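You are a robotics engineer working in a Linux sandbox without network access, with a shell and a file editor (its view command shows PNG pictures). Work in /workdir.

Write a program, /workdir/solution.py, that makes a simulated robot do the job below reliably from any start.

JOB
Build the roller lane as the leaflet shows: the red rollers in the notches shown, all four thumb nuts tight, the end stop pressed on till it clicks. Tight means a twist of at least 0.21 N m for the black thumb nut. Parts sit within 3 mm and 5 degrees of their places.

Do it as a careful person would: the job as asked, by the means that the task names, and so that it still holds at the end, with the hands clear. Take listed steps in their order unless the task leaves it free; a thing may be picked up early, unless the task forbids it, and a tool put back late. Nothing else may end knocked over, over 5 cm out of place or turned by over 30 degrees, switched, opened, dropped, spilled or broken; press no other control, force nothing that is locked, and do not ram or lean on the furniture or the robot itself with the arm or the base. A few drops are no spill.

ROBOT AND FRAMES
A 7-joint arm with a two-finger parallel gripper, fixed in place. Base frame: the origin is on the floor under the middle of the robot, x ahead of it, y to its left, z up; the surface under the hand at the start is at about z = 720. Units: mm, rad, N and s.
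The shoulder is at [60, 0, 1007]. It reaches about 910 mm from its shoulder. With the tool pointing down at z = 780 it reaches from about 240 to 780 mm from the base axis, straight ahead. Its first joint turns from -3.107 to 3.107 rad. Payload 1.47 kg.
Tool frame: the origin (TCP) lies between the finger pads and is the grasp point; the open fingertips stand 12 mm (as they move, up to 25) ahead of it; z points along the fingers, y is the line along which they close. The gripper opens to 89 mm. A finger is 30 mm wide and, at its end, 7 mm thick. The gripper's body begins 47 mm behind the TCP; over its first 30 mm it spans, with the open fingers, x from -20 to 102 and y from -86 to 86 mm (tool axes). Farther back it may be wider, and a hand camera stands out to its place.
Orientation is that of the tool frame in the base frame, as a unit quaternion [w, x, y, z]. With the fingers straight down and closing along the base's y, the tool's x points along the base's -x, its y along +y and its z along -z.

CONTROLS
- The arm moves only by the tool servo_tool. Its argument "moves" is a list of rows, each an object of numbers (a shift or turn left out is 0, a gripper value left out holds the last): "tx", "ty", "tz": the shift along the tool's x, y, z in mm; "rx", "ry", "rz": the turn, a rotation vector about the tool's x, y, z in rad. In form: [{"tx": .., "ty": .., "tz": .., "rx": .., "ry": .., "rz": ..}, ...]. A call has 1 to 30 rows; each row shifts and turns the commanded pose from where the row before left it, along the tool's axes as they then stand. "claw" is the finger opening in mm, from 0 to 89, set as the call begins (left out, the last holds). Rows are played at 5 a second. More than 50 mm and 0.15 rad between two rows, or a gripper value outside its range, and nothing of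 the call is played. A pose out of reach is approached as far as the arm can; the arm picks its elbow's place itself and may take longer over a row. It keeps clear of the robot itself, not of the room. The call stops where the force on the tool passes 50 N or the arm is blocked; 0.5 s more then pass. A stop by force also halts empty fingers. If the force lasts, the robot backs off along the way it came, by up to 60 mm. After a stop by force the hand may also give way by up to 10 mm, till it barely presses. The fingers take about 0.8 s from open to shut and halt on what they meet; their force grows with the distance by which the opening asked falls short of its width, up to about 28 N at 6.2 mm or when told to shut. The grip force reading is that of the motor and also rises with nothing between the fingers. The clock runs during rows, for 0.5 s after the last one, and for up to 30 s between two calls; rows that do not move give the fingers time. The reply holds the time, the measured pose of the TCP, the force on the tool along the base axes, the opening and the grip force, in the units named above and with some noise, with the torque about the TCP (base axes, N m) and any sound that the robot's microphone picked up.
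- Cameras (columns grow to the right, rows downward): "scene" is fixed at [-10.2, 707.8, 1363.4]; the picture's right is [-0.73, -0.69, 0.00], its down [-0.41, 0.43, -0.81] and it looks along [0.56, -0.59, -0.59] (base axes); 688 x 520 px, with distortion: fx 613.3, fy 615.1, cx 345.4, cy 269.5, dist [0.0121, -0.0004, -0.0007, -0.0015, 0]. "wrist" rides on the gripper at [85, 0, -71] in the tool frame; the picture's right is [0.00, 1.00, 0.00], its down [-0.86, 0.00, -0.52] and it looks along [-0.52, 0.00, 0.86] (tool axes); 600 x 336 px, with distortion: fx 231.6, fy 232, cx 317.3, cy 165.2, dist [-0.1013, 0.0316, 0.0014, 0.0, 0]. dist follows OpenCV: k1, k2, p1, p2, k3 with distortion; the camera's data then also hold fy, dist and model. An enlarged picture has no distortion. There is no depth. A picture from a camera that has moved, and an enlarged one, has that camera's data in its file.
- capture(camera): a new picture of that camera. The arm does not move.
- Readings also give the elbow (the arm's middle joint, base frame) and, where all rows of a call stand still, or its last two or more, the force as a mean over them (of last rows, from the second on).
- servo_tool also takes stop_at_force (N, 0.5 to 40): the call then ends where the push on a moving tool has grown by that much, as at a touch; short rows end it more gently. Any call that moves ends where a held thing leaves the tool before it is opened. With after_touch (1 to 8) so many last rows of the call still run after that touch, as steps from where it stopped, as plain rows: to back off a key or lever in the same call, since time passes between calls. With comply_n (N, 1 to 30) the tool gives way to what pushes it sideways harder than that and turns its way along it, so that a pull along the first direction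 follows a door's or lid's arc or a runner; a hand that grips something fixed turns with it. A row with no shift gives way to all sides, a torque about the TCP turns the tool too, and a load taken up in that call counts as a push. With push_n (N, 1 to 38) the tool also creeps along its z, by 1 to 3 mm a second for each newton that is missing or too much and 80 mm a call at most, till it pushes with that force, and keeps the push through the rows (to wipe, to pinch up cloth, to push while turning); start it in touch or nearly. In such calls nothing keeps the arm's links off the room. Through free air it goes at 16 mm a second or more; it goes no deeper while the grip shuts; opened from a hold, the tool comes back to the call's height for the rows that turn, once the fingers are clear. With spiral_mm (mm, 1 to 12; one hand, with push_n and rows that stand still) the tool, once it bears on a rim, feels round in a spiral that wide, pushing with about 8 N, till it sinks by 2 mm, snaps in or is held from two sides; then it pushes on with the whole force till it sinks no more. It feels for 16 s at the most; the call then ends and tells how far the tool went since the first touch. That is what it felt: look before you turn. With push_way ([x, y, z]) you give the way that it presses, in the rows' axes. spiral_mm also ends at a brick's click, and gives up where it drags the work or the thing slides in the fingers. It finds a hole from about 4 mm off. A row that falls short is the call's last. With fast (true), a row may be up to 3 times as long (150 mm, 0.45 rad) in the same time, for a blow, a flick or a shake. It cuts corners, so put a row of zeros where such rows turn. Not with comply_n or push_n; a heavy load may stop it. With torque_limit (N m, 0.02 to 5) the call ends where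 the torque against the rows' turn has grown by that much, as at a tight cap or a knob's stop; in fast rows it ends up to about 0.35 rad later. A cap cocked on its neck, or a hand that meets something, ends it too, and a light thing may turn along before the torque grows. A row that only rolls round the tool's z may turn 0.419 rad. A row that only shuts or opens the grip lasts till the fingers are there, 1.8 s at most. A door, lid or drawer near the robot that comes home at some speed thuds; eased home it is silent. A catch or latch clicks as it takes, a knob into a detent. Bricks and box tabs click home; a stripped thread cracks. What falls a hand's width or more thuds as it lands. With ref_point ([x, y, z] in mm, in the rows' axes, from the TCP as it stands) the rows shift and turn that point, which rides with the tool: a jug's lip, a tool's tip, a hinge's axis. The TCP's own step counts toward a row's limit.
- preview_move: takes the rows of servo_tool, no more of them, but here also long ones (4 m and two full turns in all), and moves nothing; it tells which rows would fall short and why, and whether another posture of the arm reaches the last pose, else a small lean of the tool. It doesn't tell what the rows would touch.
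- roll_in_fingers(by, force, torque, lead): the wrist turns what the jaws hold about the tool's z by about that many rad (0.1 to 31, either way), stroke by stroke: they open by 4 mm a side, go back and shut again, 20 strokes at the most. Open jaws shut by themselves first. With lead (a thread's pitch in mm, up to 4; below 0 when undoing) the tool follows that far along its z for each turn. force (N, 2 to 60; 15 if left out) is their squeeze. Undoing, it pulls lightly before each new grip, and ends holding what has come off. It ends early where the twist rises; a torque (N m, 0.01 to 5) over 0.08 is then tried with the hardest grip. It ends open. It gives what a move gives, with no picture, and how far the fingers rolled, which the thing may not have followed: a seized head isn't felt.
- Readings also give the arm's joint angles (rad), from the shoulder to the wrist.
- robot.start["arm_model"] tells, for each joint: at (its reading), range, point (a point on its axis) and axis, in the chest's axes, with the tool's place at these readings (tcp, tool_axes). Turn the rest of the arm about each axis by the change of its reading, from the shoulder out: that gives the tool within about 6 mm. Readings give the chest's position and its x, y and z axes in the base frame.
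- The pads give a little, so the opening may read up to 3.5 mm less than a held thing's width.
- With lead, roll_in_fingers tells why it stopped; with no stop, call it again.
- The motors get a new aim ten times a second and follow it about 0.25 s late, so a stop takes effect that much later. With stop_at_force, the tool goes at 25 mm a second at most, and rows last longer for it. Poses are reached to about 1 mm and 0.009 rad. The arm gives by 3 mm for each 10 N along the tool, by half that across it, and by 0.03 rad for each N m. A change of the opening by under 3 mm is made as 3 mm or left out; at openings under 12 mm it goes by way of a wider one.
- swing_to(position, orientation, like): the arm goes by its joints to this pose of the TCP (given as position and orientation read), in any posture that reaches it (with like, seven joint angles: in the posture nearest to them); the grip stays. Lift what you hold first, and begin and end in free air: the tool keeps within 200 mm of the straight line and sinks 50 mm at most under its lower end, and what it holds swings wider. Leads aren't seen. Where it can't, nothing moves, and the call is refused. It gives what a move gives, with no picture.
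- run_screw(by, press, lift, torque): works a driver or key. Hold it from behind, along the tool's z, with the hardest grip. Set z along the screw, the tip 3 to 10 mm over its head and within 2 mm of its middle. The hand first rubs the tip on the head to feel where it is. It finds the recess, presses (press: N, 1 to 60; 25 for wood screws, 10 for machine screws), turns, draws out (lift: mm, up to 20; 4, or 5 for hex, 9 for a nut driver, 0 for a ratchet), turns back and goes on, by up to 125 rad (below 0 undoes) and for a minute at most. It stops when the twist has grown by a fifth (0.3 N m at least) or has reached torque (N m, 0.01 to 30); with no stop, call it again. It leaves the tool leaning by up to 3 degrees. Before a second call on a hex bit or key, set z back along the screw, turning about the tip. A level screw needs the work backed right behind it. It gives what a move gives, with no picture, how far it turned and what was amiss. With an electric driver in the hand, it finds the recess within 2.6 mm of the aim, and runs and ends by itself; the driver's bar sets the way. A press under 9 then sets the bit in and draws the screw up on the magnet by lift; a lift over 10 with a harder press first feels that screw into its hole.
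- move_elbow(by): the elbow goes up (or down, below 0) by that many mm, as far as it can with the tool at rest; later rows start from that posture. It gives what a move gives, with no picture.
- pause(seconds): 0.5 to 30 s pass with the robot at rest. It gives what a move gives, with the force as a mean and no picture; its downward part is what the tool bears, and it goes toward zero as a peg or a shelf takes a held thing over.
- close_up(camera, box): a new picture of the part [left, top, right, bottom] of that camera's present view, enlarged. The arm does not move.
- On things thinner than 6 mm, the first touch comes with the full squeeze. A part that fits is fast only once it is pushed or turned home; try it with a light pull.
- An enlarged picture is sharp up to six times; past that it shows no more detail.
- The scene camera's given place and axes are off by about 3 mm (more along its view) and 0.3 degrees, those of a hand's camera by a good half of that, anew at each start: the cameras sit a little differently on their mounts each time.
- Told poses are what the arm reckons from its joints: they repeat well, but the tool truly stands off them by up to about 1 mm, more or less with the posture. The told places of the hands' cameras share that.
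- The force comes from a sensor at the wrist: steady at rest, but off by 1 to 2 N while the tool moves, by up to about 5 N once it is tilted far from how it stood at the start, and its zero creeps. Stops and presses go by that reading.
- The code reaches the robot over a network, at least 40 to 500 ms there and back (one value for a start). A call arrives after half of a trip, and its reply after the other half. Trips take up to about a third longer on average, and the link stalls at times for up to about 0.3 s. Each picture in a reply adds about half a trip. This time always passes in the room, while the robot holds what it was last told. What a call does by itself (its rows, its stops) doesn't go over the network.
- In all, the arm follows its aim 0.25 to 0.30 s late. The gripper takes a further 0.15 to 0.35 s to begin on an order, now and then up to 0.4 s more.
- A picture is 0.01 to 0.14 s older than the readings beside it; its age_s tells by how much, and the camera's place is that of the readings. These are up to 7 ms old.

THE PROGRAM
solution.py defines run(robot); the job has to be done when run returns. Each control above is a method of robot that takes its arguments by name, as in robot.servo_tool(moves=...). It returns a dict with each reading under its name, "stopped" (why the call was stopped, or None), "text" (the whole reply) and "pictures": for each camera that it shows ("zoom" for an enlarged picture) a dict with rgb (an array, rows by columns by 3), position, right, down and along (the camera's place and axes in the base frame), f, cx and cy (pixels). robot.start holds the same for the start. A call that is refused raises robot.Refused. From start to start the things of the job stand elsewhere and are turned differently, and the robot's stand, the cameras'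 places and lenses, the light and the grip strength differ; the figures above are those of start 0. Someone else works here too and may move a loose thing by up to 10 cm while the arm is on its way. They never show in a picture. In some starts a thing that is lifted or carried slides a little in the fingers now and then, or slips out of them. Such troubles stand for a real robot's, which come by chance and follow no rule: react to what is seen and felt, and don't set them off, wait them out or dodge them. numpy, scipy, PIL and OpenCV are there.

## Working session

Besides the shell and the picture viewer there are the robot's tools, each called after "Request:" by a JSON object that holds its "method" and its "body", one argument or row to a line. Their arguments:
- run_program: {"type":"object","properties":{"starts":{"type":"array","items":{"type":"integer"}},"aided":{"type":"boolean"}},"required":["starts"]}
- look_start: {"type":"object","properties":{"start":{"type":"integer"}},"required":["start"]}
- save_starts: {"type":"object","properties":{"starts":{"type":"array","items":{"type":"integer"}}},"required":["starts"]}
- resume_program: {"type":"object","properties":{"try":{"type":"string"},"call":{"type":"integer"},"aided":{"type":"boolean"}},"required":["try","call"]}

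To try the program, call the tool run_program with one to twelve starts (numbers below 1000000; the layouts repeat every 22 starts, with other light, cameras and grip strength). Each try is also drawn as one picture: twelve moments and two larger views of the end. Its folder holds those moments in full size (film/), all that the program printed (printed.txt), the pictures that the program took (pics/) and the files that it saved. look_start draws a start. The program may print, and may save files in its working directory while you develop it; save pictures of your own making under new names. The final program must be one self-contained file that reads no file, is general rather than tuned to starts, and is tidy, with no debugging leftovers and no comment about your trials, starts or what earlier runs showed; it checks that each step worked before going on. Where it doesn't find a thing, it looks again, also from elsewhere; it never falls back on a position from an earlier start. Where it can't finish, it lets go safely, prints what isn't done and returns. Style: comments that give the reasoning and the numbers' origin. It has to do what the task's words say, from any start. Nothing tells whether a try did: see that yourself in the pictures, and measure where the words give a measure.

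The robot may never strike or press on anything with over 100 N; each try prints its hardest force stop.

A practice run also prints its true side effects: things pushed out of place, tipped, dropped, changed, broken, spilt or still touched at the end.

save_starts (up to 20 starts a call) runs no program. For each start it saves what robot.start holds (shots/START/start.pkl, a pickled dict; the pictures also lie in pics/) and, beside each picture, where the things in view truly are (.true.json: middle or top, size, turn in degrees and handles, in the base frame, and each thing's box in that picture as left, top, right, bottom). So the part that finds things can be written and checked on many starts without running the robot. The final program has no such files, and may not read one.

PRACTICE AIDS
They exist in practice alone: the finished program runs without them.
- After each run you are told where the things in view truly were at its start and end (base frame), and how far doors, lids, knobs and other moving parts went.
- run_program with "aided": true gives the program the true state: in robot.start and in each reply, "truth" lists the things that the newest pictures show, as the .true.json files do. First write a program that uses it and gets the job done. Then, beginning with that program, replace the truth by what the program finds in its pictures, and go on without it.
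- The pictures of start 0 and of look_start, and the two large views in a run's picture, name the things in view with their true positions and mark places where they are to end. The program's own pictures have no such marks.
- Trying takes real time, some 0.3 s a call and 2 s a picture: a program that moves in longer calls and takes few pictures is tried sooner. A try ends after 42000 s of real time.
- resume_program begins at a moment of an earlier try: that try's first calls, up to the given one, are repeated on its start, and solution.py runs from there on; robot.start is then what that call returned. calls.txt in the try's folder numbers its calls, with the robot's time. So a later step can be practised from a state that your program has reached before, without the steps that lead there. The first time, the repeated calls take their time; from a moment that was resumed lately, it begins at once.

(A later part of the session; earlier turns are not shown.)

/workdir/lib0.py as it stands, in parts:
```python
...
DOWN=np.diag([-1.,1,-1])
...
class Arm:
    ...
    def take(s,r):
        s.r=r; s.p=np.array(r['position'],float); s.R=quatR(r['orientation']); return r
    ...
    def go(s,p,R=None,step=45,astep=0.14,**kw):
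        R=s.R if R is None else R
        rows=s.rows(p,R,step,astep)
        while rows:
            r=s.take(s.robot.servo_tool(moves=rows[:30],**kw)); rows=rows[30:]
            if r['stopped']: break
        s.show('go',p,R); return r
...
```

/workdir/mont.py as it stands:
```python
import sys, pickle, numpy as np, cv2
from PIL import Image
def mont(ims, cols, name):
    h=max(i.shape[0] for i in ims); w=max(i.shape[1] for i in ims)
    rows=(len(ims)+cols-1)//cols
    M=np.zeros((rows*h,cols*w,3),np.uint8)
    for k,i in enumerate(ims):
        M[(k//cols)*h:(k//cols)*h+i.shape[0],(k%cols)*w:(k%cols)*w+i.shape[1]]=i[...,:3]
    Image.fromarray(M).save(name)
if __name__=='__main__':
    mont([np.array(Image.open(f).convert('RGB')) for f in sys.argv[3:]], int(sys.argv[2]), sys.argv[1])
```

```bash
cd /workdir; python3 mont.py v/a.png 3 runs/003_start0/pics/0{10_wrist,11_zoom,12_zoom,15_wrist,16_zoom,17_zoom}.png; cat runs/003_start0/pics/01{0_wrist,1_zoom}.json
```

```text
{"position": [475.6, 230.5, 919.1], "right": [-0.0026, 1.0, -0.0082], "down": [0.8561, 0.0064, 0.5167], "along": [0.5167, -0.0057, -0.8561], "f": 231.6, "cx": 317.3, "cy": 165.2, "fy": 232.0, "dist": [-0.1013, 0.0316, 0.0014, 0.0, 0], "model": "radial", "age_s": 0.048}{"position": [475.6, 230.0, 918.9], "right": [-0.002, 1.0, -0.0078], "down": [0.8558, 0.0058, 0.5173], "along": [0.5173, -0.0057, -0.8558], "f": 492.5, "cx": 339.5, "cy": 234.2, "age_s": 0.034}
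```

View /workdir/v/a.png

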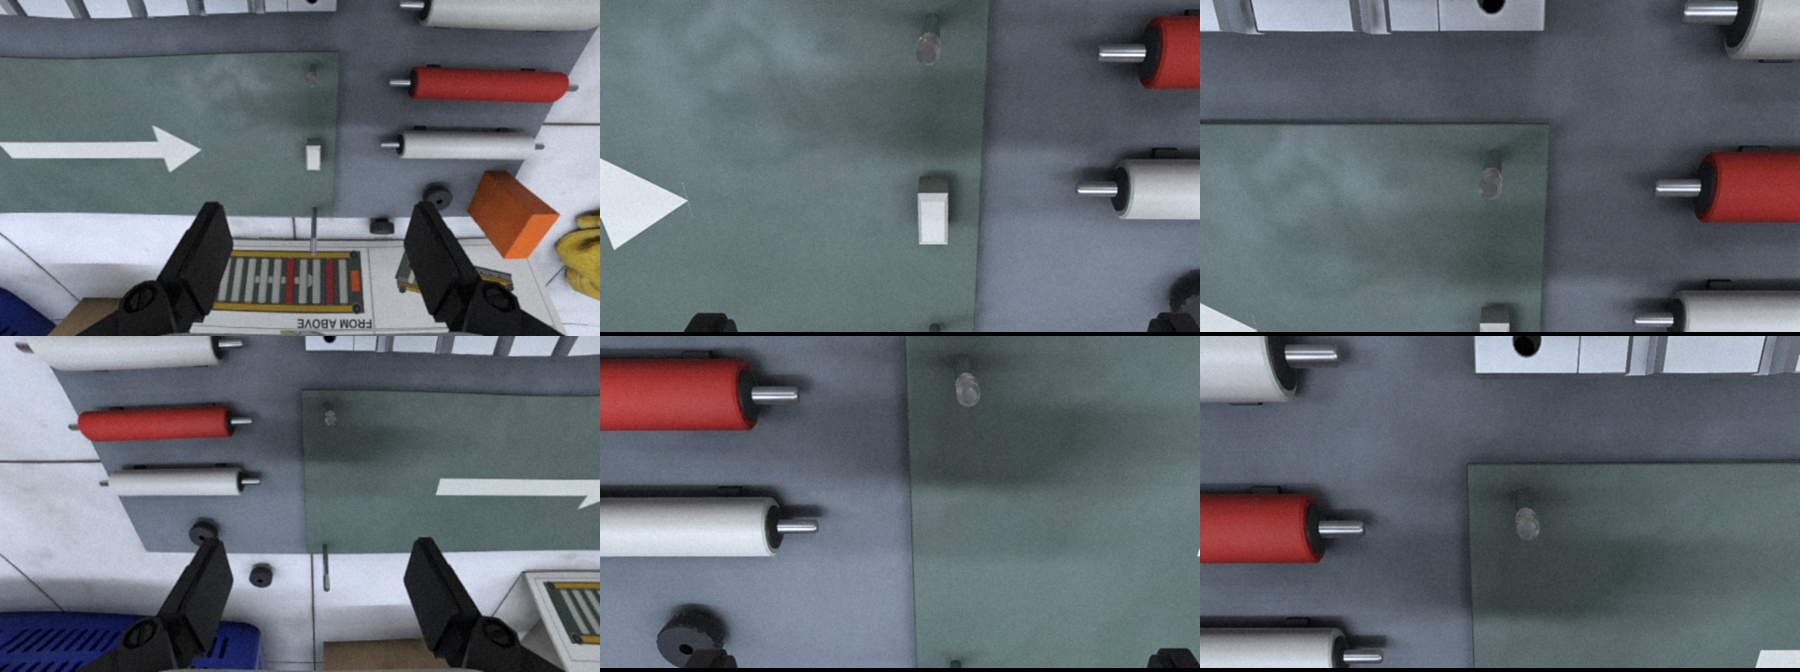

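```bash
cd /workdir; cat lib0.py > solution.py; cat >> solution.py <<'EOF'
def run(robot):
    a=Arm(robot)
    r=a.go([450,20,900],DOWN)
    P=np.array([450,20,900.])
    def sh(tag,r):
        a.take(r); print(tag,r['clock'],a.p-P,1000*Rot.from_matrix(a.R@DOWN.T).as_rotvec())
    for i in range(4): sh('pause',robot.pause(seconds=0.5))
    for i in range(3): sh('zero',robot.servo_tool(moves=[{}]))
    for i in range(6):
        P[2]-=2; sh('dz2',robot.servo_tool(moves=[{'tz':2}]))
    sh('pause',robot.pause(seconds=0.5))
    for i in range(6):
        P[2]-=.3; sh('dz.3',robot.servo_tool(moves=[{'tz':.3}]))
    for i in range(4):
        P[2]-=10; sh('dz10 slow',robot.servo_tool(moves=[{'tz':2}]*5+[{}]*4))
        sh('pause',robot.pause(seconds=0.5))
    for i in range(4):
        P[2]-=5; sh('dz5 saf',robot.servo_tool(moves=[{'tz':1}]*5,stop_at_force=5))
    for i in range(4):
        P[1]+=40; sh('dy40',robot.servo_tool(moves=[{'ty':40}]))
        sh('pause',robot.pause(seconds=0.5))
        sh('pause',robot.pause(seconds=0.5))
    for i in range(6):
        P[1]+=.2; sh('dy.2',robot.servo_tool(moves=[{'ty':.2}]))
    for i in range(6):
        sh('rz.002',robot.servo_tool(moves=[{'rz':.002}]))
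EOF
```

```text
(no output)
```

Request:
{"method": "run_program", "body": {
  "starts": [0]
}}

```text
start 0: the program ran to its end; ended at 66 s after 57 calls; force stops 0; side effects: none; picture: runs/004_start0/film.png
truly, at the start (base frame, mm): notched rail middle [459.0, 20.0, 740.0], turned -90.0 degrees; yellow guide middle [377.0, 20.0, 734.0], turned -90.0 degrees; notched rail middle [418.0, 20.0, 740.0], turned -90.0 degrees; yellow guide middle [300.0, -44.0, 728.0], turned -92.0 degrees; white roller middle [461.0, 360.0, 738.0], turned -90.0 degrees; red brake roller middle [513.0, -320.0, 738.0], turned -90.0 degrees; white roller middle [357.0, 360.0, 738.0], turned -90.0 degrees; white roller middle [408.0, -357.0, 738.0], turned 99.0 degrees; red brake roller middle [513.0, 360.0, 738.0], turned -90.0 degrees; white roller middle [565.0, -320.0, 738.0], turned -90.0 degrees; white roller middle [298.0, 301.0, 732.0], turned 95.0 degrees; white roller middle [461.0, -320.0, 738.0], turned -90.0 degrees; white roller middle [565.0, 360.0, 738.0], turned -90.0 degrees; white roller middle [357.0, -320.0, 738.0], turned -90.0 degrees; black thumb nut middle [672.0, 302.0, 731.0], turned -114.0 degrees; black thumb nut middle [627.0, 352.0, 734.0], turned -90.0 degrees
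truly, at the end (base frame, mm): notched rail middle [459.0, 20.0, 740.0], turned -90.0 degrees; yellow guide middle [377.0, 20.0, 734.0], turned -90.0 degrees; notched rail middle [418.0, 20.0, 740.0], turned -90.0 degrees; yellow guide middle [300.0, -44.0, 728.0], turned -92.0 degrees; white roller middle [461.0, 360.0, 738.0], turned -90.0 degrees; red brake roller middle [513.0, -320.0, 738.0], turned -90.0 degrees; white roller middle [357.0, 360.0, 738.0], turned -90.0 degrees; white roller middle [408.0, -357.0, 738.0], turned 99.0 degrees; red brake roller middle [513.0, 360.0, 738.0], turned -90.0 degrees; white roller middle [565.0, -320.0, 738.0], turned -90.0 degrees; white roller middle [298.0, 301.0, 732.0], turned 95.0 degrees; white roller middle [461.0, -320.0, 738.0], turned -90.0 degrees; white roller middle [565.0, 360.0, 738.0], turned -90.0 degrees; white roller middle [357.0, -320.0, 738.0], turned -90.0 degrees; black thumb nut middle [672.0, 302.0, 731.0], turned -114.0 degrees; black thumb nut middle [627.0, 352.0, 734.0], turned -90.0 degrees
go 1.6 [449.5  20.  899.4] err [-0.5  0.  -0.6] [0. 4. 0.] F [-0.3, -0.1, -0.2] M [0.01, -0.03, 0.01] op 88.8 0.1 None 
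pause 2.8 [-0.2 -0.1 -0.1] [ 2. -2.  0.]
pause 3.9 [-0.2 -0.1 -0.1] [ 2. -2.  0.]
pause 5.1 [-0.2 -0.1 -0.1] [ 2. -2.  0.]
pause 6.2 [-0.2 -0.1 -0.1] [ 2. -2.  0.]
zero 7.1 [-0.2 -0.1 -0.1] [ 2. -2.  0.]
zero 8.0 [-0.2 -0.1 -0.1] [ 2. -2.  0.]
zero 8.9 [-0.2 -0.1 -0.1] [ 2. -2.  0.]
dz2 9.7 [-0.4 -0.1 -0.1] [ 2. -2.  0.]
dz2 10.6 [-0.2  0.  -0.2] [ 2. -2.  0.]
dz2 11.7 [ 0.   0.1 -0.5] [ 2. -2.  0.]
dz2 12.6 [-0.1 -0.1 -0.3] [ 2. -2.  0.]
dz2 13.5 [-0.3  0.  -0.4] [ 2. -2.  0.]
dz2 14.3 [-0.1  0.  -0.3] [ 2. -2.  0.]
pause 15.5 [-0.1  0.1 -0.2] [ 2. -2.  0.]
dz.3 16.4 [-0.2  0.   0. ] [ 2. -2.  0.]
dz.3 17.2 [-0.2  0.   0.3] [ 2. -2.  0.]
dz.3 18.1 [-0.3 -0.1 -0.5] [ 2. -2.  0.]
dz.3 19.0 [-0.4 -0.1 -0.1] [ 2. -2.  0.]
dz.3 19.9 [-0.4 -0.1  0.2] [ 2. -2.  0.]
dz.3 20.8 [ 0.   0.1 -0.6] [ 2. -2.  0.]
dz10 slow 23.2 [ 0.1 -0.2 -0. ] [ 2. -2.  0.]
pause 24.6 [ 0.1 -0.2 -0. ] [ 2. -2.  0.]
dz10 slow 27.0 [-0.2  0.2 -0.2] [ 2. -2.  0.]
pause 28.2 [-0.2  0.2 -0.2] [ 2. -2.  0.]
dz10 slow 30.7 [ 0.3 -0.3 -0.4] [ 2. -2.  0.]
pause 31.8 [ 0.4 -0.3 -0.4] [ 2. -2.  0.]
dz10 slow 34.3 [ 0.   0.1 -0.2] [ 2. -2.  0.]
pause 35.4 [ 0.   0.1 -0.2] [ 2. -2.  0.]
dz5 saf 37.1 [ 0.3  0.2 -0.1] [ 2. -2.  0.]
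dz5 saf 38.8 [ 0.  -0.3 -0.3] [2. 0. 0.]
dz5 saf 40.5 [ 0.4 -0.1 -0.3] [ 2. -2.  0.]
dz5 saf 42.1 [ 0.2 -0.3 -0.4] [2. 0. 0.]
dy40 43.0 [ 0.2 -0.1 -0.8] [ 0. -2.  0.]
pause 44.2 [ 0.  -0.2 -0.8] [ 2. -2.  0.]
pause 45.3 [ 0.1 -0.2 -0.8] [ 2. -2.  0.]
dy40 46.2 [ 0.3 -0.1  0.2] [0. 0. 0.]
pause 47.3 [ 0.2 -0.5 -0. ] [2. 0. 0.]
pause 48.5 [ 0.2 -0.5 -0. ] [2. 0. 0.]
dy40 49.5 [-0.1 -0.3 -0.3] [0. 0. 0.]
pause 50.7 [-0.3 -0.4 -0.4] [2. 0. 0.]
pause 51.8 [-0.2 -0.5 -0.4] [2. 0. 0.]
dy40 52.7 [-0.1  0.7 -0.4] [0. 0. 0.]
pause 53.9 [-0.2  0.3 -0.4] [2. 0. 0.]
pause 55.0 [-0.2  0.3 -0.3] [2. 0. 0.]
dy.2 55.9 [-0.2  0.1 -0.3] [2. 0. 0.]
dy.2 56.8 [-0.2 -0.1 -0.3] [2. 0. 0.]
dy.2 57.6 [-0.2 -0.3 -0.3] [2. 0. 0.]
dy.2 58.5 [-0.2 -0.5 -0.3] [2. 0. 0.]
dy.2 59.4 [-0.2 -0.7 -0.3] [2. 0. 0.]
dy.2 60.3 [ 0.   0.4 -0.3] [2. 0. 0.]
rz.002 61.1 [ 0.   0.4 -0.3] [2. 0. 0.]
rz.002 62.0 [ 0.   0.4 -0.3] [2. 0. 0.]
rz.002 62.9 [-0.1  0.4 -0.3] [ 2.  0. -8.]
rz.002 63.8 [-0.1  0.4 -0.3] [ 2.  0. -8.]
rz.002 64.7 [-0.1  0.4 -0.3] [ 2.  0. -8.]
rz.002 65.5 [-0.1  0.4 -0.3] [ 2.  0. -8.]
```

```bash
cd /workdir; cat runs/004_start0/printed.txt
```

```text
go 1.6 [449.5  20.  899.4] err [-0.5  0.  -0.6] [0. 4. 0.] F [-0.3, -0.1, -0.2] M [0.01, -0.03, 0.01] op 88.8 0.1 None 
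pause 2.8 [-0.2 -0.1 -0.1] [ 2. -2.  0.]
pause 3.9 [-0.2 -0.1 -0.1] [ 2. -2.  0.]
pause 5.1 [-0.2 -0.1 -0.1] [ 2. -2.  0.]
pause 6.2 [-0.2 -0.1 -0.1] [ 2. -2.  0.]
zero 7.1 [-0.2 -0.1 -0.1] [ 2. -2.  0.]
zero 8.0 [-0.2 -0.1 -0.1] [ 2. -2.  0.]
zero 8.9 [-0.2 -0.1 -0.1] [ 2. -2.  0.]
dz2 9.7 [-0.4 -0.1 -0.1] [ 2. -2.  0.]
dz2 10.6 [-0.2  0.  -0.2] [ 2. -2.  0.]
dz2 11.7 [ 0.   0.1 -0.5] [ 2. -2.  0.]
dz2 12.6 [-0.1 -0.1 -0.3] [ 2. -2.  0.]
dz2 13.5 [-0.3  0.  -0.4] [ 2. -2.  0.]
dz2 14.3 [-0.1  0.  -0.3] [ 2. -2.  0.]
pause 15.5 [-0.1  0.1 -0.2] [ 2. -2.  0.]
dz.3 16.4 [-0.2  0.   0. ] [ 2. -2.  0.]
dz.3 17.2 [-0.2  0.   0.3] [ 2. -2.  0.]
dz.3 18.1 [-0.3 -0.1 -0.5] [ 2. -2.  0.]
dz.3 19.0 [-0.4 -0.1 -0.1] [ 2. -2.  0.]
dz.3 19.9 [-0.4 -0.1  0.2] [ 2. -2.  0.]
dz.3 20.8 [ 0.   0.1 -0.6] [ 2. -2.  0.]
dz10 slow 23.2 [ 0.1 -0.2 -0. ] [ 2. -2.  0.]
pause 24.6 [ 0.1 -0.2 -0. ] [ 2. -2.  0.]
dz10 slow 27.0 [-0.2  0.2 -0.2] [ 2. -2.  0.]
pause 28.2 [-0.2  0.2 -0.2] [ 2. -2.  0.]
dz10 slow 30.7 [ 0.3 -0.3 -0.4] [ 2. -2.  0.]
pause 31.8 [ 0.4 -0.3 -0.4] [ 2. -2.  0.]
dz10 slow 34.3 [ 0.   0.1 -0.2] [ 2. -2.  0.]
pause 35.4 [ 0.   0.1 -0.2] [ 2. -2.  0.]
dz5 saf 37.1 [ 0.3  0.2 -0.1] [ 2. -2.  0.]
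dz5 saf 38.8 [ 0.  -0.3 -0.3] [2. 0. 0.]
dz5 saf 40.5 [ 0.4 -0.1 -0.3] [ 2. -2.  0.]
dz5 saf 42.1 [ 0.2 -0.3 -0.4] [2. 0. 0.]
dy40 43.0 [ 0.2 -0.1 -0.8] [ 0. -2.  0.]
pause 44.2 [ 0.  -0.2 -0.8] [ 2. -2.  0.]
pause 45.3 [ 0.1 -0.2 -0.8] [ 2. -2.  0.]
dy40 46.2 [ 0.3 -0.1  0.2] [0. 0. 0.]
pause 47.3 [ 0.2 -0.5 -0. ] [2. 0. 0.]
pause 48.5 [ 0.2 -0.5 -0. ] [2. 0. 0.]
dy40 49.5 [-0.1 -0.3 -0.3] [0. 0. 0.]
pause 50.7 [-0.3 -0.4 -0.4] [2. 0. 0.]
pause 51.8 [-0.2 -0.5 -0.4] [2. 0. 0.]
dy40 52.7 [-0.1  0.7 -0.4] [0. 0. 0.]
pause 53.9 [-0.2  0.3 -0.4] [2. 0. 0.]
pause 55.0 [-0.2  0.3 -0.3] [2. 0. 0.]
dy.2 55.9 [-0.2  0.1 -0.3] [2. 0. 0.]
dy.2 56.8 [-0.2 -0.1 -0.3] [2. 0. 0.]
dy.2 57.6 [-0.2 -0.3 -0.3] [2. 0. 0.]
dy.2 58.5 [-0.2 -0.5 -0.3] [2. 0. 0.]
dy.2 59.4 [-0.2 -0.7 -0.3] [2. 0. 0.]
dy.2 60.3 [ 0.   0.4 -0.3] [2. 0. 0.]
rz.002 61.1 [ 0.   0.4 -0.3] [2. 0. 0.]
rz.002 62.0 [ 0.   0.4 -0.3] [2. 0. 0.]
rz.002 62.9 [-0.1  0.4 -0.3] [ 2.  0. -8.]
rz.002 63.8 [-0.1  0.4 -0.3] [ 2.  0. -8.]
rz.002 64.7 [-0.1  0.4 -0.3] [ 2.  0. -8.]
rz.002 65.5 [-0.1  0.4 -0.3] [ 2.  0. -8.]
```

```bash
cd /workdir; python3 - <<'EOF'
import pickle,numpy as np
from lib0 import *
np.set_printoptions(precision=4)
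for s in range(12):
    st=pickle.load(open(f'shots/{s}/start.pkl','rb')); w=st['pictures']['wrist']
    R=quatR(st['orientation']); C=np.array([w['right'],w['down'],w['along']]).T
    print(s,R.T@(w['position']-np.array(st['position'])),(R.T@C).T.ravel())
print(st['arm_model']); print(w.keys())
EOF
cat > lib1.py <<'EOF'
import numpy as np, time, pickle
from scipy.spatial.transform import Rotation as Rot
np.set_printoptions(precision=2, suppress=True, linewidth=200)
def quatR(q): return Rot.from_quat([q[1],q[2],q[3],q[0]]).as_matrix()
def Rquat(R):
    q=Rot.from_matrix(R).as_quat(); return [float(q[3]),*map(float,q[:3])]
DOWN=np.diag([-1.,1,-1])
def Rz(a): return Rot.from_rotvec([0,0,a]).as_matrix()
def Ry(a): return Rot.from_rotvec([0,a,0]).as_matrix()
def Rx(a): return Rot.from_rotvec([a,0,0]).as_matrix()
def tool(yaw,tilt=0): return Rz(yaw)@DOWN@Ry(tilt)
CAM=np.array([85,0,-70.3]); ALONG=np.array([-.521,0,.8535])
class Arm:
    def __init__(s,robot):
        s.robot=robot; s.take(robot.start); s.cp=s.p.copy(); s.cR=s.R.copy(); s.pics=[]
    def take(s,r):
        s.r=r; s.p=np.array(r['position'],float); s.R=quatR(r['orientation']); return r
    def rows(s,p,R,step=45,astep=0.14):
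        p0=s.cp; R0=s.cR
        rv=Rot.from_matrix(R0.T@R).as_rotvec(); d=np.array(p,float)-p0
        n=int(max(1,np.ceil(np.linalg.norm(d)/step),np.ceil(np.linalg.norm(rv)/astep)))
        out=[];Rc=R0
        for i in range(n):
            t=Rc.T@d/n
            out.append(dict(zip(('tx','ty','tz','rx','ry','rz'),map(float,[*t,*(rv/n)]))))
            Rc=Rc@Rot.from_rotvec(rv/n).as_matrix()
        return out
    def go(s,p,R=None,step=45,astep=0.14,still=2,quiet=False,**kw):
        R=s.cR if R is None else R; p=np.array(p,float)
        rows=s.rows(p,R,step,astep)+[{}]*still
        p0=s.cp
        while rows:
            r=s.take(s.robot.servo_tool(moves=rows[:30],**kw)); rows=rows[30:]
            if r['stopped']: break
        if r['stopped']:
            d=(p-p0)/(1e-9+np.linalg.norm(p-p0)); s.cp=p0+d*(d@(s.p-p0))
            if 'line' not in r['stopped']: s.cp=s.p.copy(); s.cR=s.R.copy()
        else: s.cp=p; s.cR=R
        if not quiet or r['stopped']: s.show('go',p,R)
        return r
    def swing(s,p,R,like=None):
        r=s.take(s.robot.swing_to(position=list(map(float,p)),orientation=Rquat(R),**({} if like is None else {'like':like})))
        s.cp=np.array(p,float); s.cR=R; s.show('swing',p,R); return r
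    def show(s,tag,p=None,R=None):
        r=s.r
        print(tag,r['clock'],s.p,'' if p is None else s.p-p, '' if R is None else np.round(1000*Rot.from_matrix(s.R@R.T).as_rotvec()),'F',r['ft_force'],'M',r['moment'],'op',r['opening'],r['grasp_force'],np.round(r['joint angles'],1),r['stopped'] or '',[l for l in r['text'].split('\n') if 'sound' in l or 'hear' in l])
    def claw(s,w):
        r=s.take(s.robot.servo_tool(moves=[{}],claw=w)); s.show('claw'); return r
    def shot(s,tag,X=None,size=60):
        if X is None: pic=s.robot.capture(camera='wrist')['pictures']['wrist']
        else:
            c=s.R.T@(np.array(X,float)-s.p)-CAM; z=c@ALONG; x=c[1]/z; y=c@np.array([-.8535,0,-.521])/z
            k=1-.1013*(x*x+y*y)+.0316*(x*x+y*y)**2; u=317.3+231.6*x*k; v=165.2+232*y*k; h=231.6*size/z/2
            box=[max(0,u-h*1.7),max(0,v-h),min(600,u+h*1.7),min(336,v+h)]
            pic=s.robot.close_up(camera='wrist',box=[float(b) for b in box])['pictures']['zoom']
        s.pics.append(dict(tag=tag,pic=pic,p=s.p,R=s.R,r={k:v for k,v in s.r.items() if k not in('pictures','truth')})); return pic
    def view(s,tag,X,yaw,tilt=0,dist=170,size=60,off=0.25):
        R=tool(yaw,tilt); d=Ry(off)@ALONG
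        p=np.array(X,float)-R@(CAM+d*dist)
        s.go(p,R); return s.shot(tag,X,size)
    def save(s,name='pics.pkl'): pickle.dump(s.pics,open(name,'wb'))
EOF
cat lib1.py > solution.py; cat >> solution.py <<'EOF'
def run(robot):
    a=Arm(robot); pi=np.pi
    a.swing([480,20,1000],tool(pi),like=[0,-.1,0,1.9,0,1.3,0])
    a.shot('over')
    a.go([600,20,1000],tool(pi,0.3)); a.shot('over2')
    for yaw in (pi/2,pi,3*pi/2):
        a.go([520,20,900],tool(yaw))
        for X in ([497,226,760],[497,-186,760],[633,-186,760],[633,226,760]):
            if yaw==pi and X[0]>600: continue
            a.view('stud',X,yaw,dist=220,size=100)
        a.view('tab',[565,230,740],yaw,dist=200,size=45)
        a.view('railend',[438,215,750],yaw,dist=170,size=70)
        a.view('railend',[438,-175,750],yaw,dist=170,size=70)
        a.view('guideend',[377,226,742],yaw,dist=170,size=30)
        a.view('roller',[513,-320,738],yaw,dist=200,size=110 if yaw==pi else 170)
        a.view('nut',[627,352,734],yaw,dist=220,size=45,off=.45 if yaw==pi else .25)
        if yaw!=pi:
            a.shot('nut2',[672,302,731],45)
            a.shot('stop',[640,420,760],110)
    a.save()
EOF
```

```text
0 [ 84.9598   0.1402 -70.1699] [ 0.0002  1.      0.0026 -0.8555  0.0015 -0.5176 -0.5176 -0.0022  0.8555]
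1 [ 84.7   0.2 -70.2] [ 0.0007  1.      0.0009 -0.857   0.0011 -0.5152 -0.5152 -0.0005  0.857 ]
2 [ 84.9596   0.1404 -70.2699] [-0.0012  1.     -0.0008 -0.8555 -0.0015 -0.5178 -0.5178 -0.      0.8555]
3 [ 84.9409   0.0898 -70.1307] [ 0.0003  1.     -0.0005 -0.8553 -0.     -0.5182 -0.5182  0.0005  0.8553]
4 [ 84.8   0.2 -70.2] [ 0.0001  1.      0.0011 -0.8571  0.0007 -0.5151 -0.5151 -0.0009  0.8571]
5 [ 85.    -0.07 -70.1 ] [ 0.0006  1.     -0.0019 -0.856  -0.0005 -0.517  -0.517   0.0019  0.856 ]
6 [ 84.9   0.2 -70.2] [-0.0006  1.      0.0011 -0.8564  0.     -0.5162 -0.5162 -0.0012  0.8564]
7 [ 85.    0.2 -70.1] [ 0.0002  1.     -0.0004 -0.8558 -0.0001 -0.5173 -0.5173  0.0004  0.8558]
8 [ 85.4592   0.1    -70.4711] [ 0.      1.      0.0012 -0.8562  0.0006 -0.5166 -0.5166 -0.001   0.8562]
9 [ 85.3   0.  -69.9] [-0.0002  1.     -0.0015 -0.856  -0.001  -0.5169 -0.5169  0.0012  0.856 ]
10 [ 85.2005   0.0892 -70.2005] [ 0.0004  1.     -0.0008 -0.8558 -0.     -0.5173 -0.5173  0.0009  0.8558]
11 [ 84.8  -0.3 -70. ] [-0.0007  1.      0.0007 -0.857  -0.0003 -0.5154 -0.5154 -0.001   0.857 ]
{'at': [0.72082, 0.03107, 0.03124, 1.79176, -0.00105, 1.31825, -2.38901], 'range': [[-3.05433, 3.05433], [-2.02458, 2.05949], [-3.05433, 3.05433], [-0.05236, 3.15905], [-3.05433, 3.05433], [-1.65806, 3.10669], [-3.05433, 3.05433]], 'point': [[60.0, 0.0, 0.0], [60.0, 0.0, 0.0], [66.8, 6.0, 292.9], [105.2, 41.9, 291.2], [361.5, 281.7, 280.8], [361.5, 281.7, 280.8], [417.0, 333.6, 183.9]], 'axis': [[0.0, 0.0, 1.0], [-0.66, 0.7513, 0.0], [0.0233, 0.0205, 0.9995], [-0.6832, 0.7303, 0.001], [0.707, 0.6617, -0.2494], [-0.6834, 0.7301, -0.0001], [0.0004, 0.0003, -1.0]], 'slides': [False, False, False, False, False, False, False], 'tcp': [417.1, 333.7, 34.1], 'tool_axes': [[-1.0, 0.0003, -0.0004], [0.0003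, 1.0, 0.0003], [0.0004, 0.0003, -1.0]]}
dict_keys(['position', 'right', 'down', 'along', 'f', 'cx', 'cy', 'fy', 'dist', 'model', 'age_s', 'rgb'])
```

Request:
{"method": "run_program", "body": {
  "starts": [0]
}}

```text
start 0: the program ran to its end; ended at 102 s after 67 calls; force stops 0; side effects: none; picture: runs/005_start0/film.png
truly, at the start (base frame, mm): notched rail middle [459.0, 20.0, 740.0], turned -90.0 degrees; yellow guide middle [377.0, 20.0, 734.0], turned -90.0 degrees; notched rail middle [418.0, 20.0, 740.0], turned -90.0 degrees; yellow guide middle [300.0, -44.0, 728.0], turned -92.0 degrees; white roller middle [461.0, 360.0, 738.0], turned -90.0 degrees; red brake roller middle [513.0, -320.0, 738.0], turned -90.0 degrees; white roller middle [357.0, 360.0, 738.0], turned -90.0 degrees; white roller middle [408.0, -357.0, 738.0], turned 99.0 degrees; red brake roller middle [513.0, 360.0, 738.0], turned -90.0 degrees; white roller middle [565.0, -320.0, 738.0], turned -90.0 degrees; white roller middle [298.0, 301.0, 732.0], turned 95.0 degrees; white roller middle [461.0, -320.0, 738.0], turned -90.0 degrees; white roller middle [565.0, 360.0, 738.0], turned -90.0 degrees; white roller middle [357.0, -320.0, 738.0], turned -90.0 degrees; black thumb nut middle [672.0, 302.0, 731.0], turned -114.0 degrees; black thumb nut middle [627.0, 352.0, 734.0], turned -90.0 degrees
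truly, at the end (base frame, mm): notched rail middle [459.0, 20.0, 740.0], turned -90.0 degrees; yellow guide middle [377.0, 20.0, 734.0], turned -90.0 degrees; notched rail middle [418.0, 20.0, 740.0], turned -90.0 degrees; yellow guide middle [300.0, -44.0, 728.0], turned -92.0 degrees; white roller middle [461.0, 360.0, 738.0], turned -90.0 degrees; red brake roller middle [513.0, -320.0, 738.0], turned -90.0 degrees; white roller middle [357.0, 360.0, 738.0], turned -90.0 degrees; white roller middle [408.0, -357.0, 738.0], turned 99.0 degrees; red brake roller middle [513.0, 360.0, 738.0], turned -90.0 degrees; white roller middle [565.0, -320.0, 738.0], turned -90.0 degrees; white roller middle [298.0, 301.0, 732.0], turned 95.0 degrees; white roller middle [461.0, -320.0, 738.0], turned -90.0 degrees; white roller middle [565.0, 360.0, 738.0], turned -90.0 degrees; white roller middle [357.0, -320.0, 738.0], turned -90.0 degrees; black thumb nut middle [672.0, 302.0, 731.0], turned -114.0 degrees; black thumb nut middle [627.0, 352.0, 734.0], turned -90.0 degrees
5]  []
go 53.8 [403.2 213.4 841.5] [ 0.28 -1.6  -0.7 ] [-2. -4. -2.] F [0.2, 0.1, 0.0] M [-0.01, 0.03, 0.0] op 88.8 0.2 [ 0.4 -0.   0.1  2.5 -0.   0.7  0.6]  []
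go 56.9 [ 402.6 -176.2  841.7] [-0.32 -1.2  -0.5 ] [-2. -4. -2.] F [-0.1, 0.4, -0.1] M [-0.06, -0.01, 0.01] op 88.8 0.0 [-0.  -0.1 -0.4  2.5 -0.1  0.7 -0.4]  []
go 60.1 [341.4 225.6 834.1] [-0.52 -0.4  -0.1 ] [-2. -4. -2.] F [-0.2, -0.2, 0.2] M [0.03, -0.05, 0.0] op 88.8 0.2 [ 0.5 -0.1  0.2  2.6  0.   0.7  0.6]  []
go 64.0 [ 486.  -321.2  858. ] [-0.73 -1.2  -0.87] [-0. -2. -2.] F [0.2, 0.3, 0.2] M [-0.03, 0.02, 0.01] op 88.8 0.1 [-0.2  0.4 -0.5  1.9  0.2  0.9 -0.8]  []
go 68.6 [563.3 351.  882.4] [-0.24 -1.   -0.23] [ 2. -2. -2.] F [-0.2, 0.0, -0.1] M [-0.02, -0.03, 0.0] op 88.8 0.0 [ 0.7  0.6 -0.1  1.5  0.   1.1  0.6]  []
go 72.2 [519.5  18.4 899.2] [-0.5 -1.6 -0.8] [ 1. -1.  0.] F [0.0, 0.1, 0.0] M [-0.01, 0.0, 0.01] op 88.8 0.1 [ 0.1  0.  -0.1  2.2  0.   0.9 -1.5]  []
go 74.3 [496.8 204.5 899. ] [-0.2  -1.1  -0.99] [ 3. -0.  0.] F [-0.2, -0.1, -0.1] M [0.01, -0.03, 0.0] op 88.8 0.0 [ 0.3  0.1  0.1  2.1 -0.   0.9 -1.1]  []
go 77.7 [ 496.6 -208.2  899.5] [-0.4  -1.8  -0.49] [0. 0. 0.] F [0.1, 0.1, 0.1] M [-0.02, 0.01, 0.0] op 88.8 0.0 [-0.1  0.1 -0.3  2.1  0.1  0.9 -2.1]  []
go 79.8 [ 632.6 -207.6  899.1] [-0.4  -1.2  -0.89] [ 3. -0.  0.] F [0.0, 0.2, -0.4] M [-0.05, 0.01, 0.01] op 88.8 0.0 [-0.1  0.5 -0.3  1.5  0.2  1.1 -2. ]  []
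go 83.1 [632.4 204.6 899.1] [-0.6  -1.   -0.89] [ 3. -0.  0.] F [0.2, 0.2, -0.5] M [-0.06, 0.03, 0.0] op 88.8 0.0 [ 0.4  0.5 -0.1  1.5  0.1  1.1 -1.3]  []
go 84.8 [564.6 202.5 860.4] [-0.4  -1.23 -0.47] [ 1. -1.  0.] F [0.2, 0.0, 0.2] M [0.0, 0.02, 0.0] op 88.8 0.0 [ 0.5  0.4 -0.1  1.9  0.   0.9 -1.2]  []
go 86.7 [437.3 178.9 841. ] [-0.7  -1.02 -1.2 ] [ 3. -0.  0.] F [-0.1, 0.3, -0.1] M [-0.05, -0.02, 0.01] op 88.8 0.1 [ 0.5  0.  -0.1  2.4  0.   0.7 -1.1]  []
go 89.8 [ 437.5 -211.5  841.3] [-0.5  -1.42 -0.9 ] [0. 0. 0.] F [0.4, -0.1, -0.2] M [0.01, 0.06, 0.01] op 88.8 0.1 [ 0.   0.1 -0.5  2.4  0.1  0.7 -2.1]  []
go 93.1 [376.7 190.6 833.3] [-0.3  -0.32 -0.9 ] [ 1. -1.  0.] F [0.1, -0.4, 0.0] M [0.05, 0.0, 0.01] op 88.8 0.1 [ 0.6 -0.1 -0.   2.6 -0.   0.7 -1. ]  []
go 97.0 [ 513.  -347.1  858.2] [ 0.   -0.83 -0.67] [0. 0. 0.] F [0.1, 0.1, -0.2] M [-0.01, 0.02, 0.0] op 88.8 0.0 [-0.2  0.5 -0.5  1.8  0.3  1.  -2.4]  []
go 101.5 [626.7 331.5 872.8] [-0.3  -0.1  -1.19] [ 3. -0.  0.] F [0.2, -0.1, 0.0] M [0.01, 0.03, 0.01] op 88.8 0.0 [ 0.7  0.8 -0.2  1.2  0.2  1.2 -1.1]  []
```

```bash
cd /workdir; head -4 runs/005_start0/printed.txt; python3 - <<'EOF'
import pickle,cv2
from mont import mont
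P=pickle.load(open('runs/005_start0/pics.pkl','rb'))
ims=[]
for i,p in enumerate(P):
    im=p['pic']['rgb'].copy(); cv2.putText(im,f"{i} {p['tag']}",(5,20),0,.6,(255,255,0),2); ims.append(im)
print(len(ims))
mont(ims[:14],3,'v/a.png'); mont(ims[14:26],3,'v/b.png')
EOF
```

```text
swing 3.6 [480.5  19.9 999.9] [ 0.5 -0.1 -0.1] [-2.  2. -2.] F [0.2, 0.1, 0.3] M [-0.02, 0.03, 0.01] op 88.8 0.1 [ 0.  -0.2  0.   2.1  0.   1.2  0. ]  []
go 5.5 [599.9  19.9 999.9] [-0.1 -0.1 -0.1] [-0. -1.  2.] F [0.2, 0.0, 0.3] M [-0.01, 0.03, 0.0] op 88.8 0.0 [ 0.   0.   0.   2.  -0.   0.8  0.1]  []
go 9.2 [520.   19.6 900.1] [ 0.  -0.4  0.1] [0. 3. 3.] F [-0.1, -0.3, 0.1] M [0.04, -0.01, 0.0] op 88.8 0.1 [ 0.   0.1 -0.   2.2  0.   0.9  1.6]  []
go 11.5 [497.1 246.6 900.1] [0.1  0.2  0.11] [0. 3. 3.] F [-0.2, -0.5, 0.0] M [0.07, -0.02, 0.01] op 88.8 0.1 [ 0.3  0.2  0.2  2.  -0.   0.9  2.1]  []
34
```

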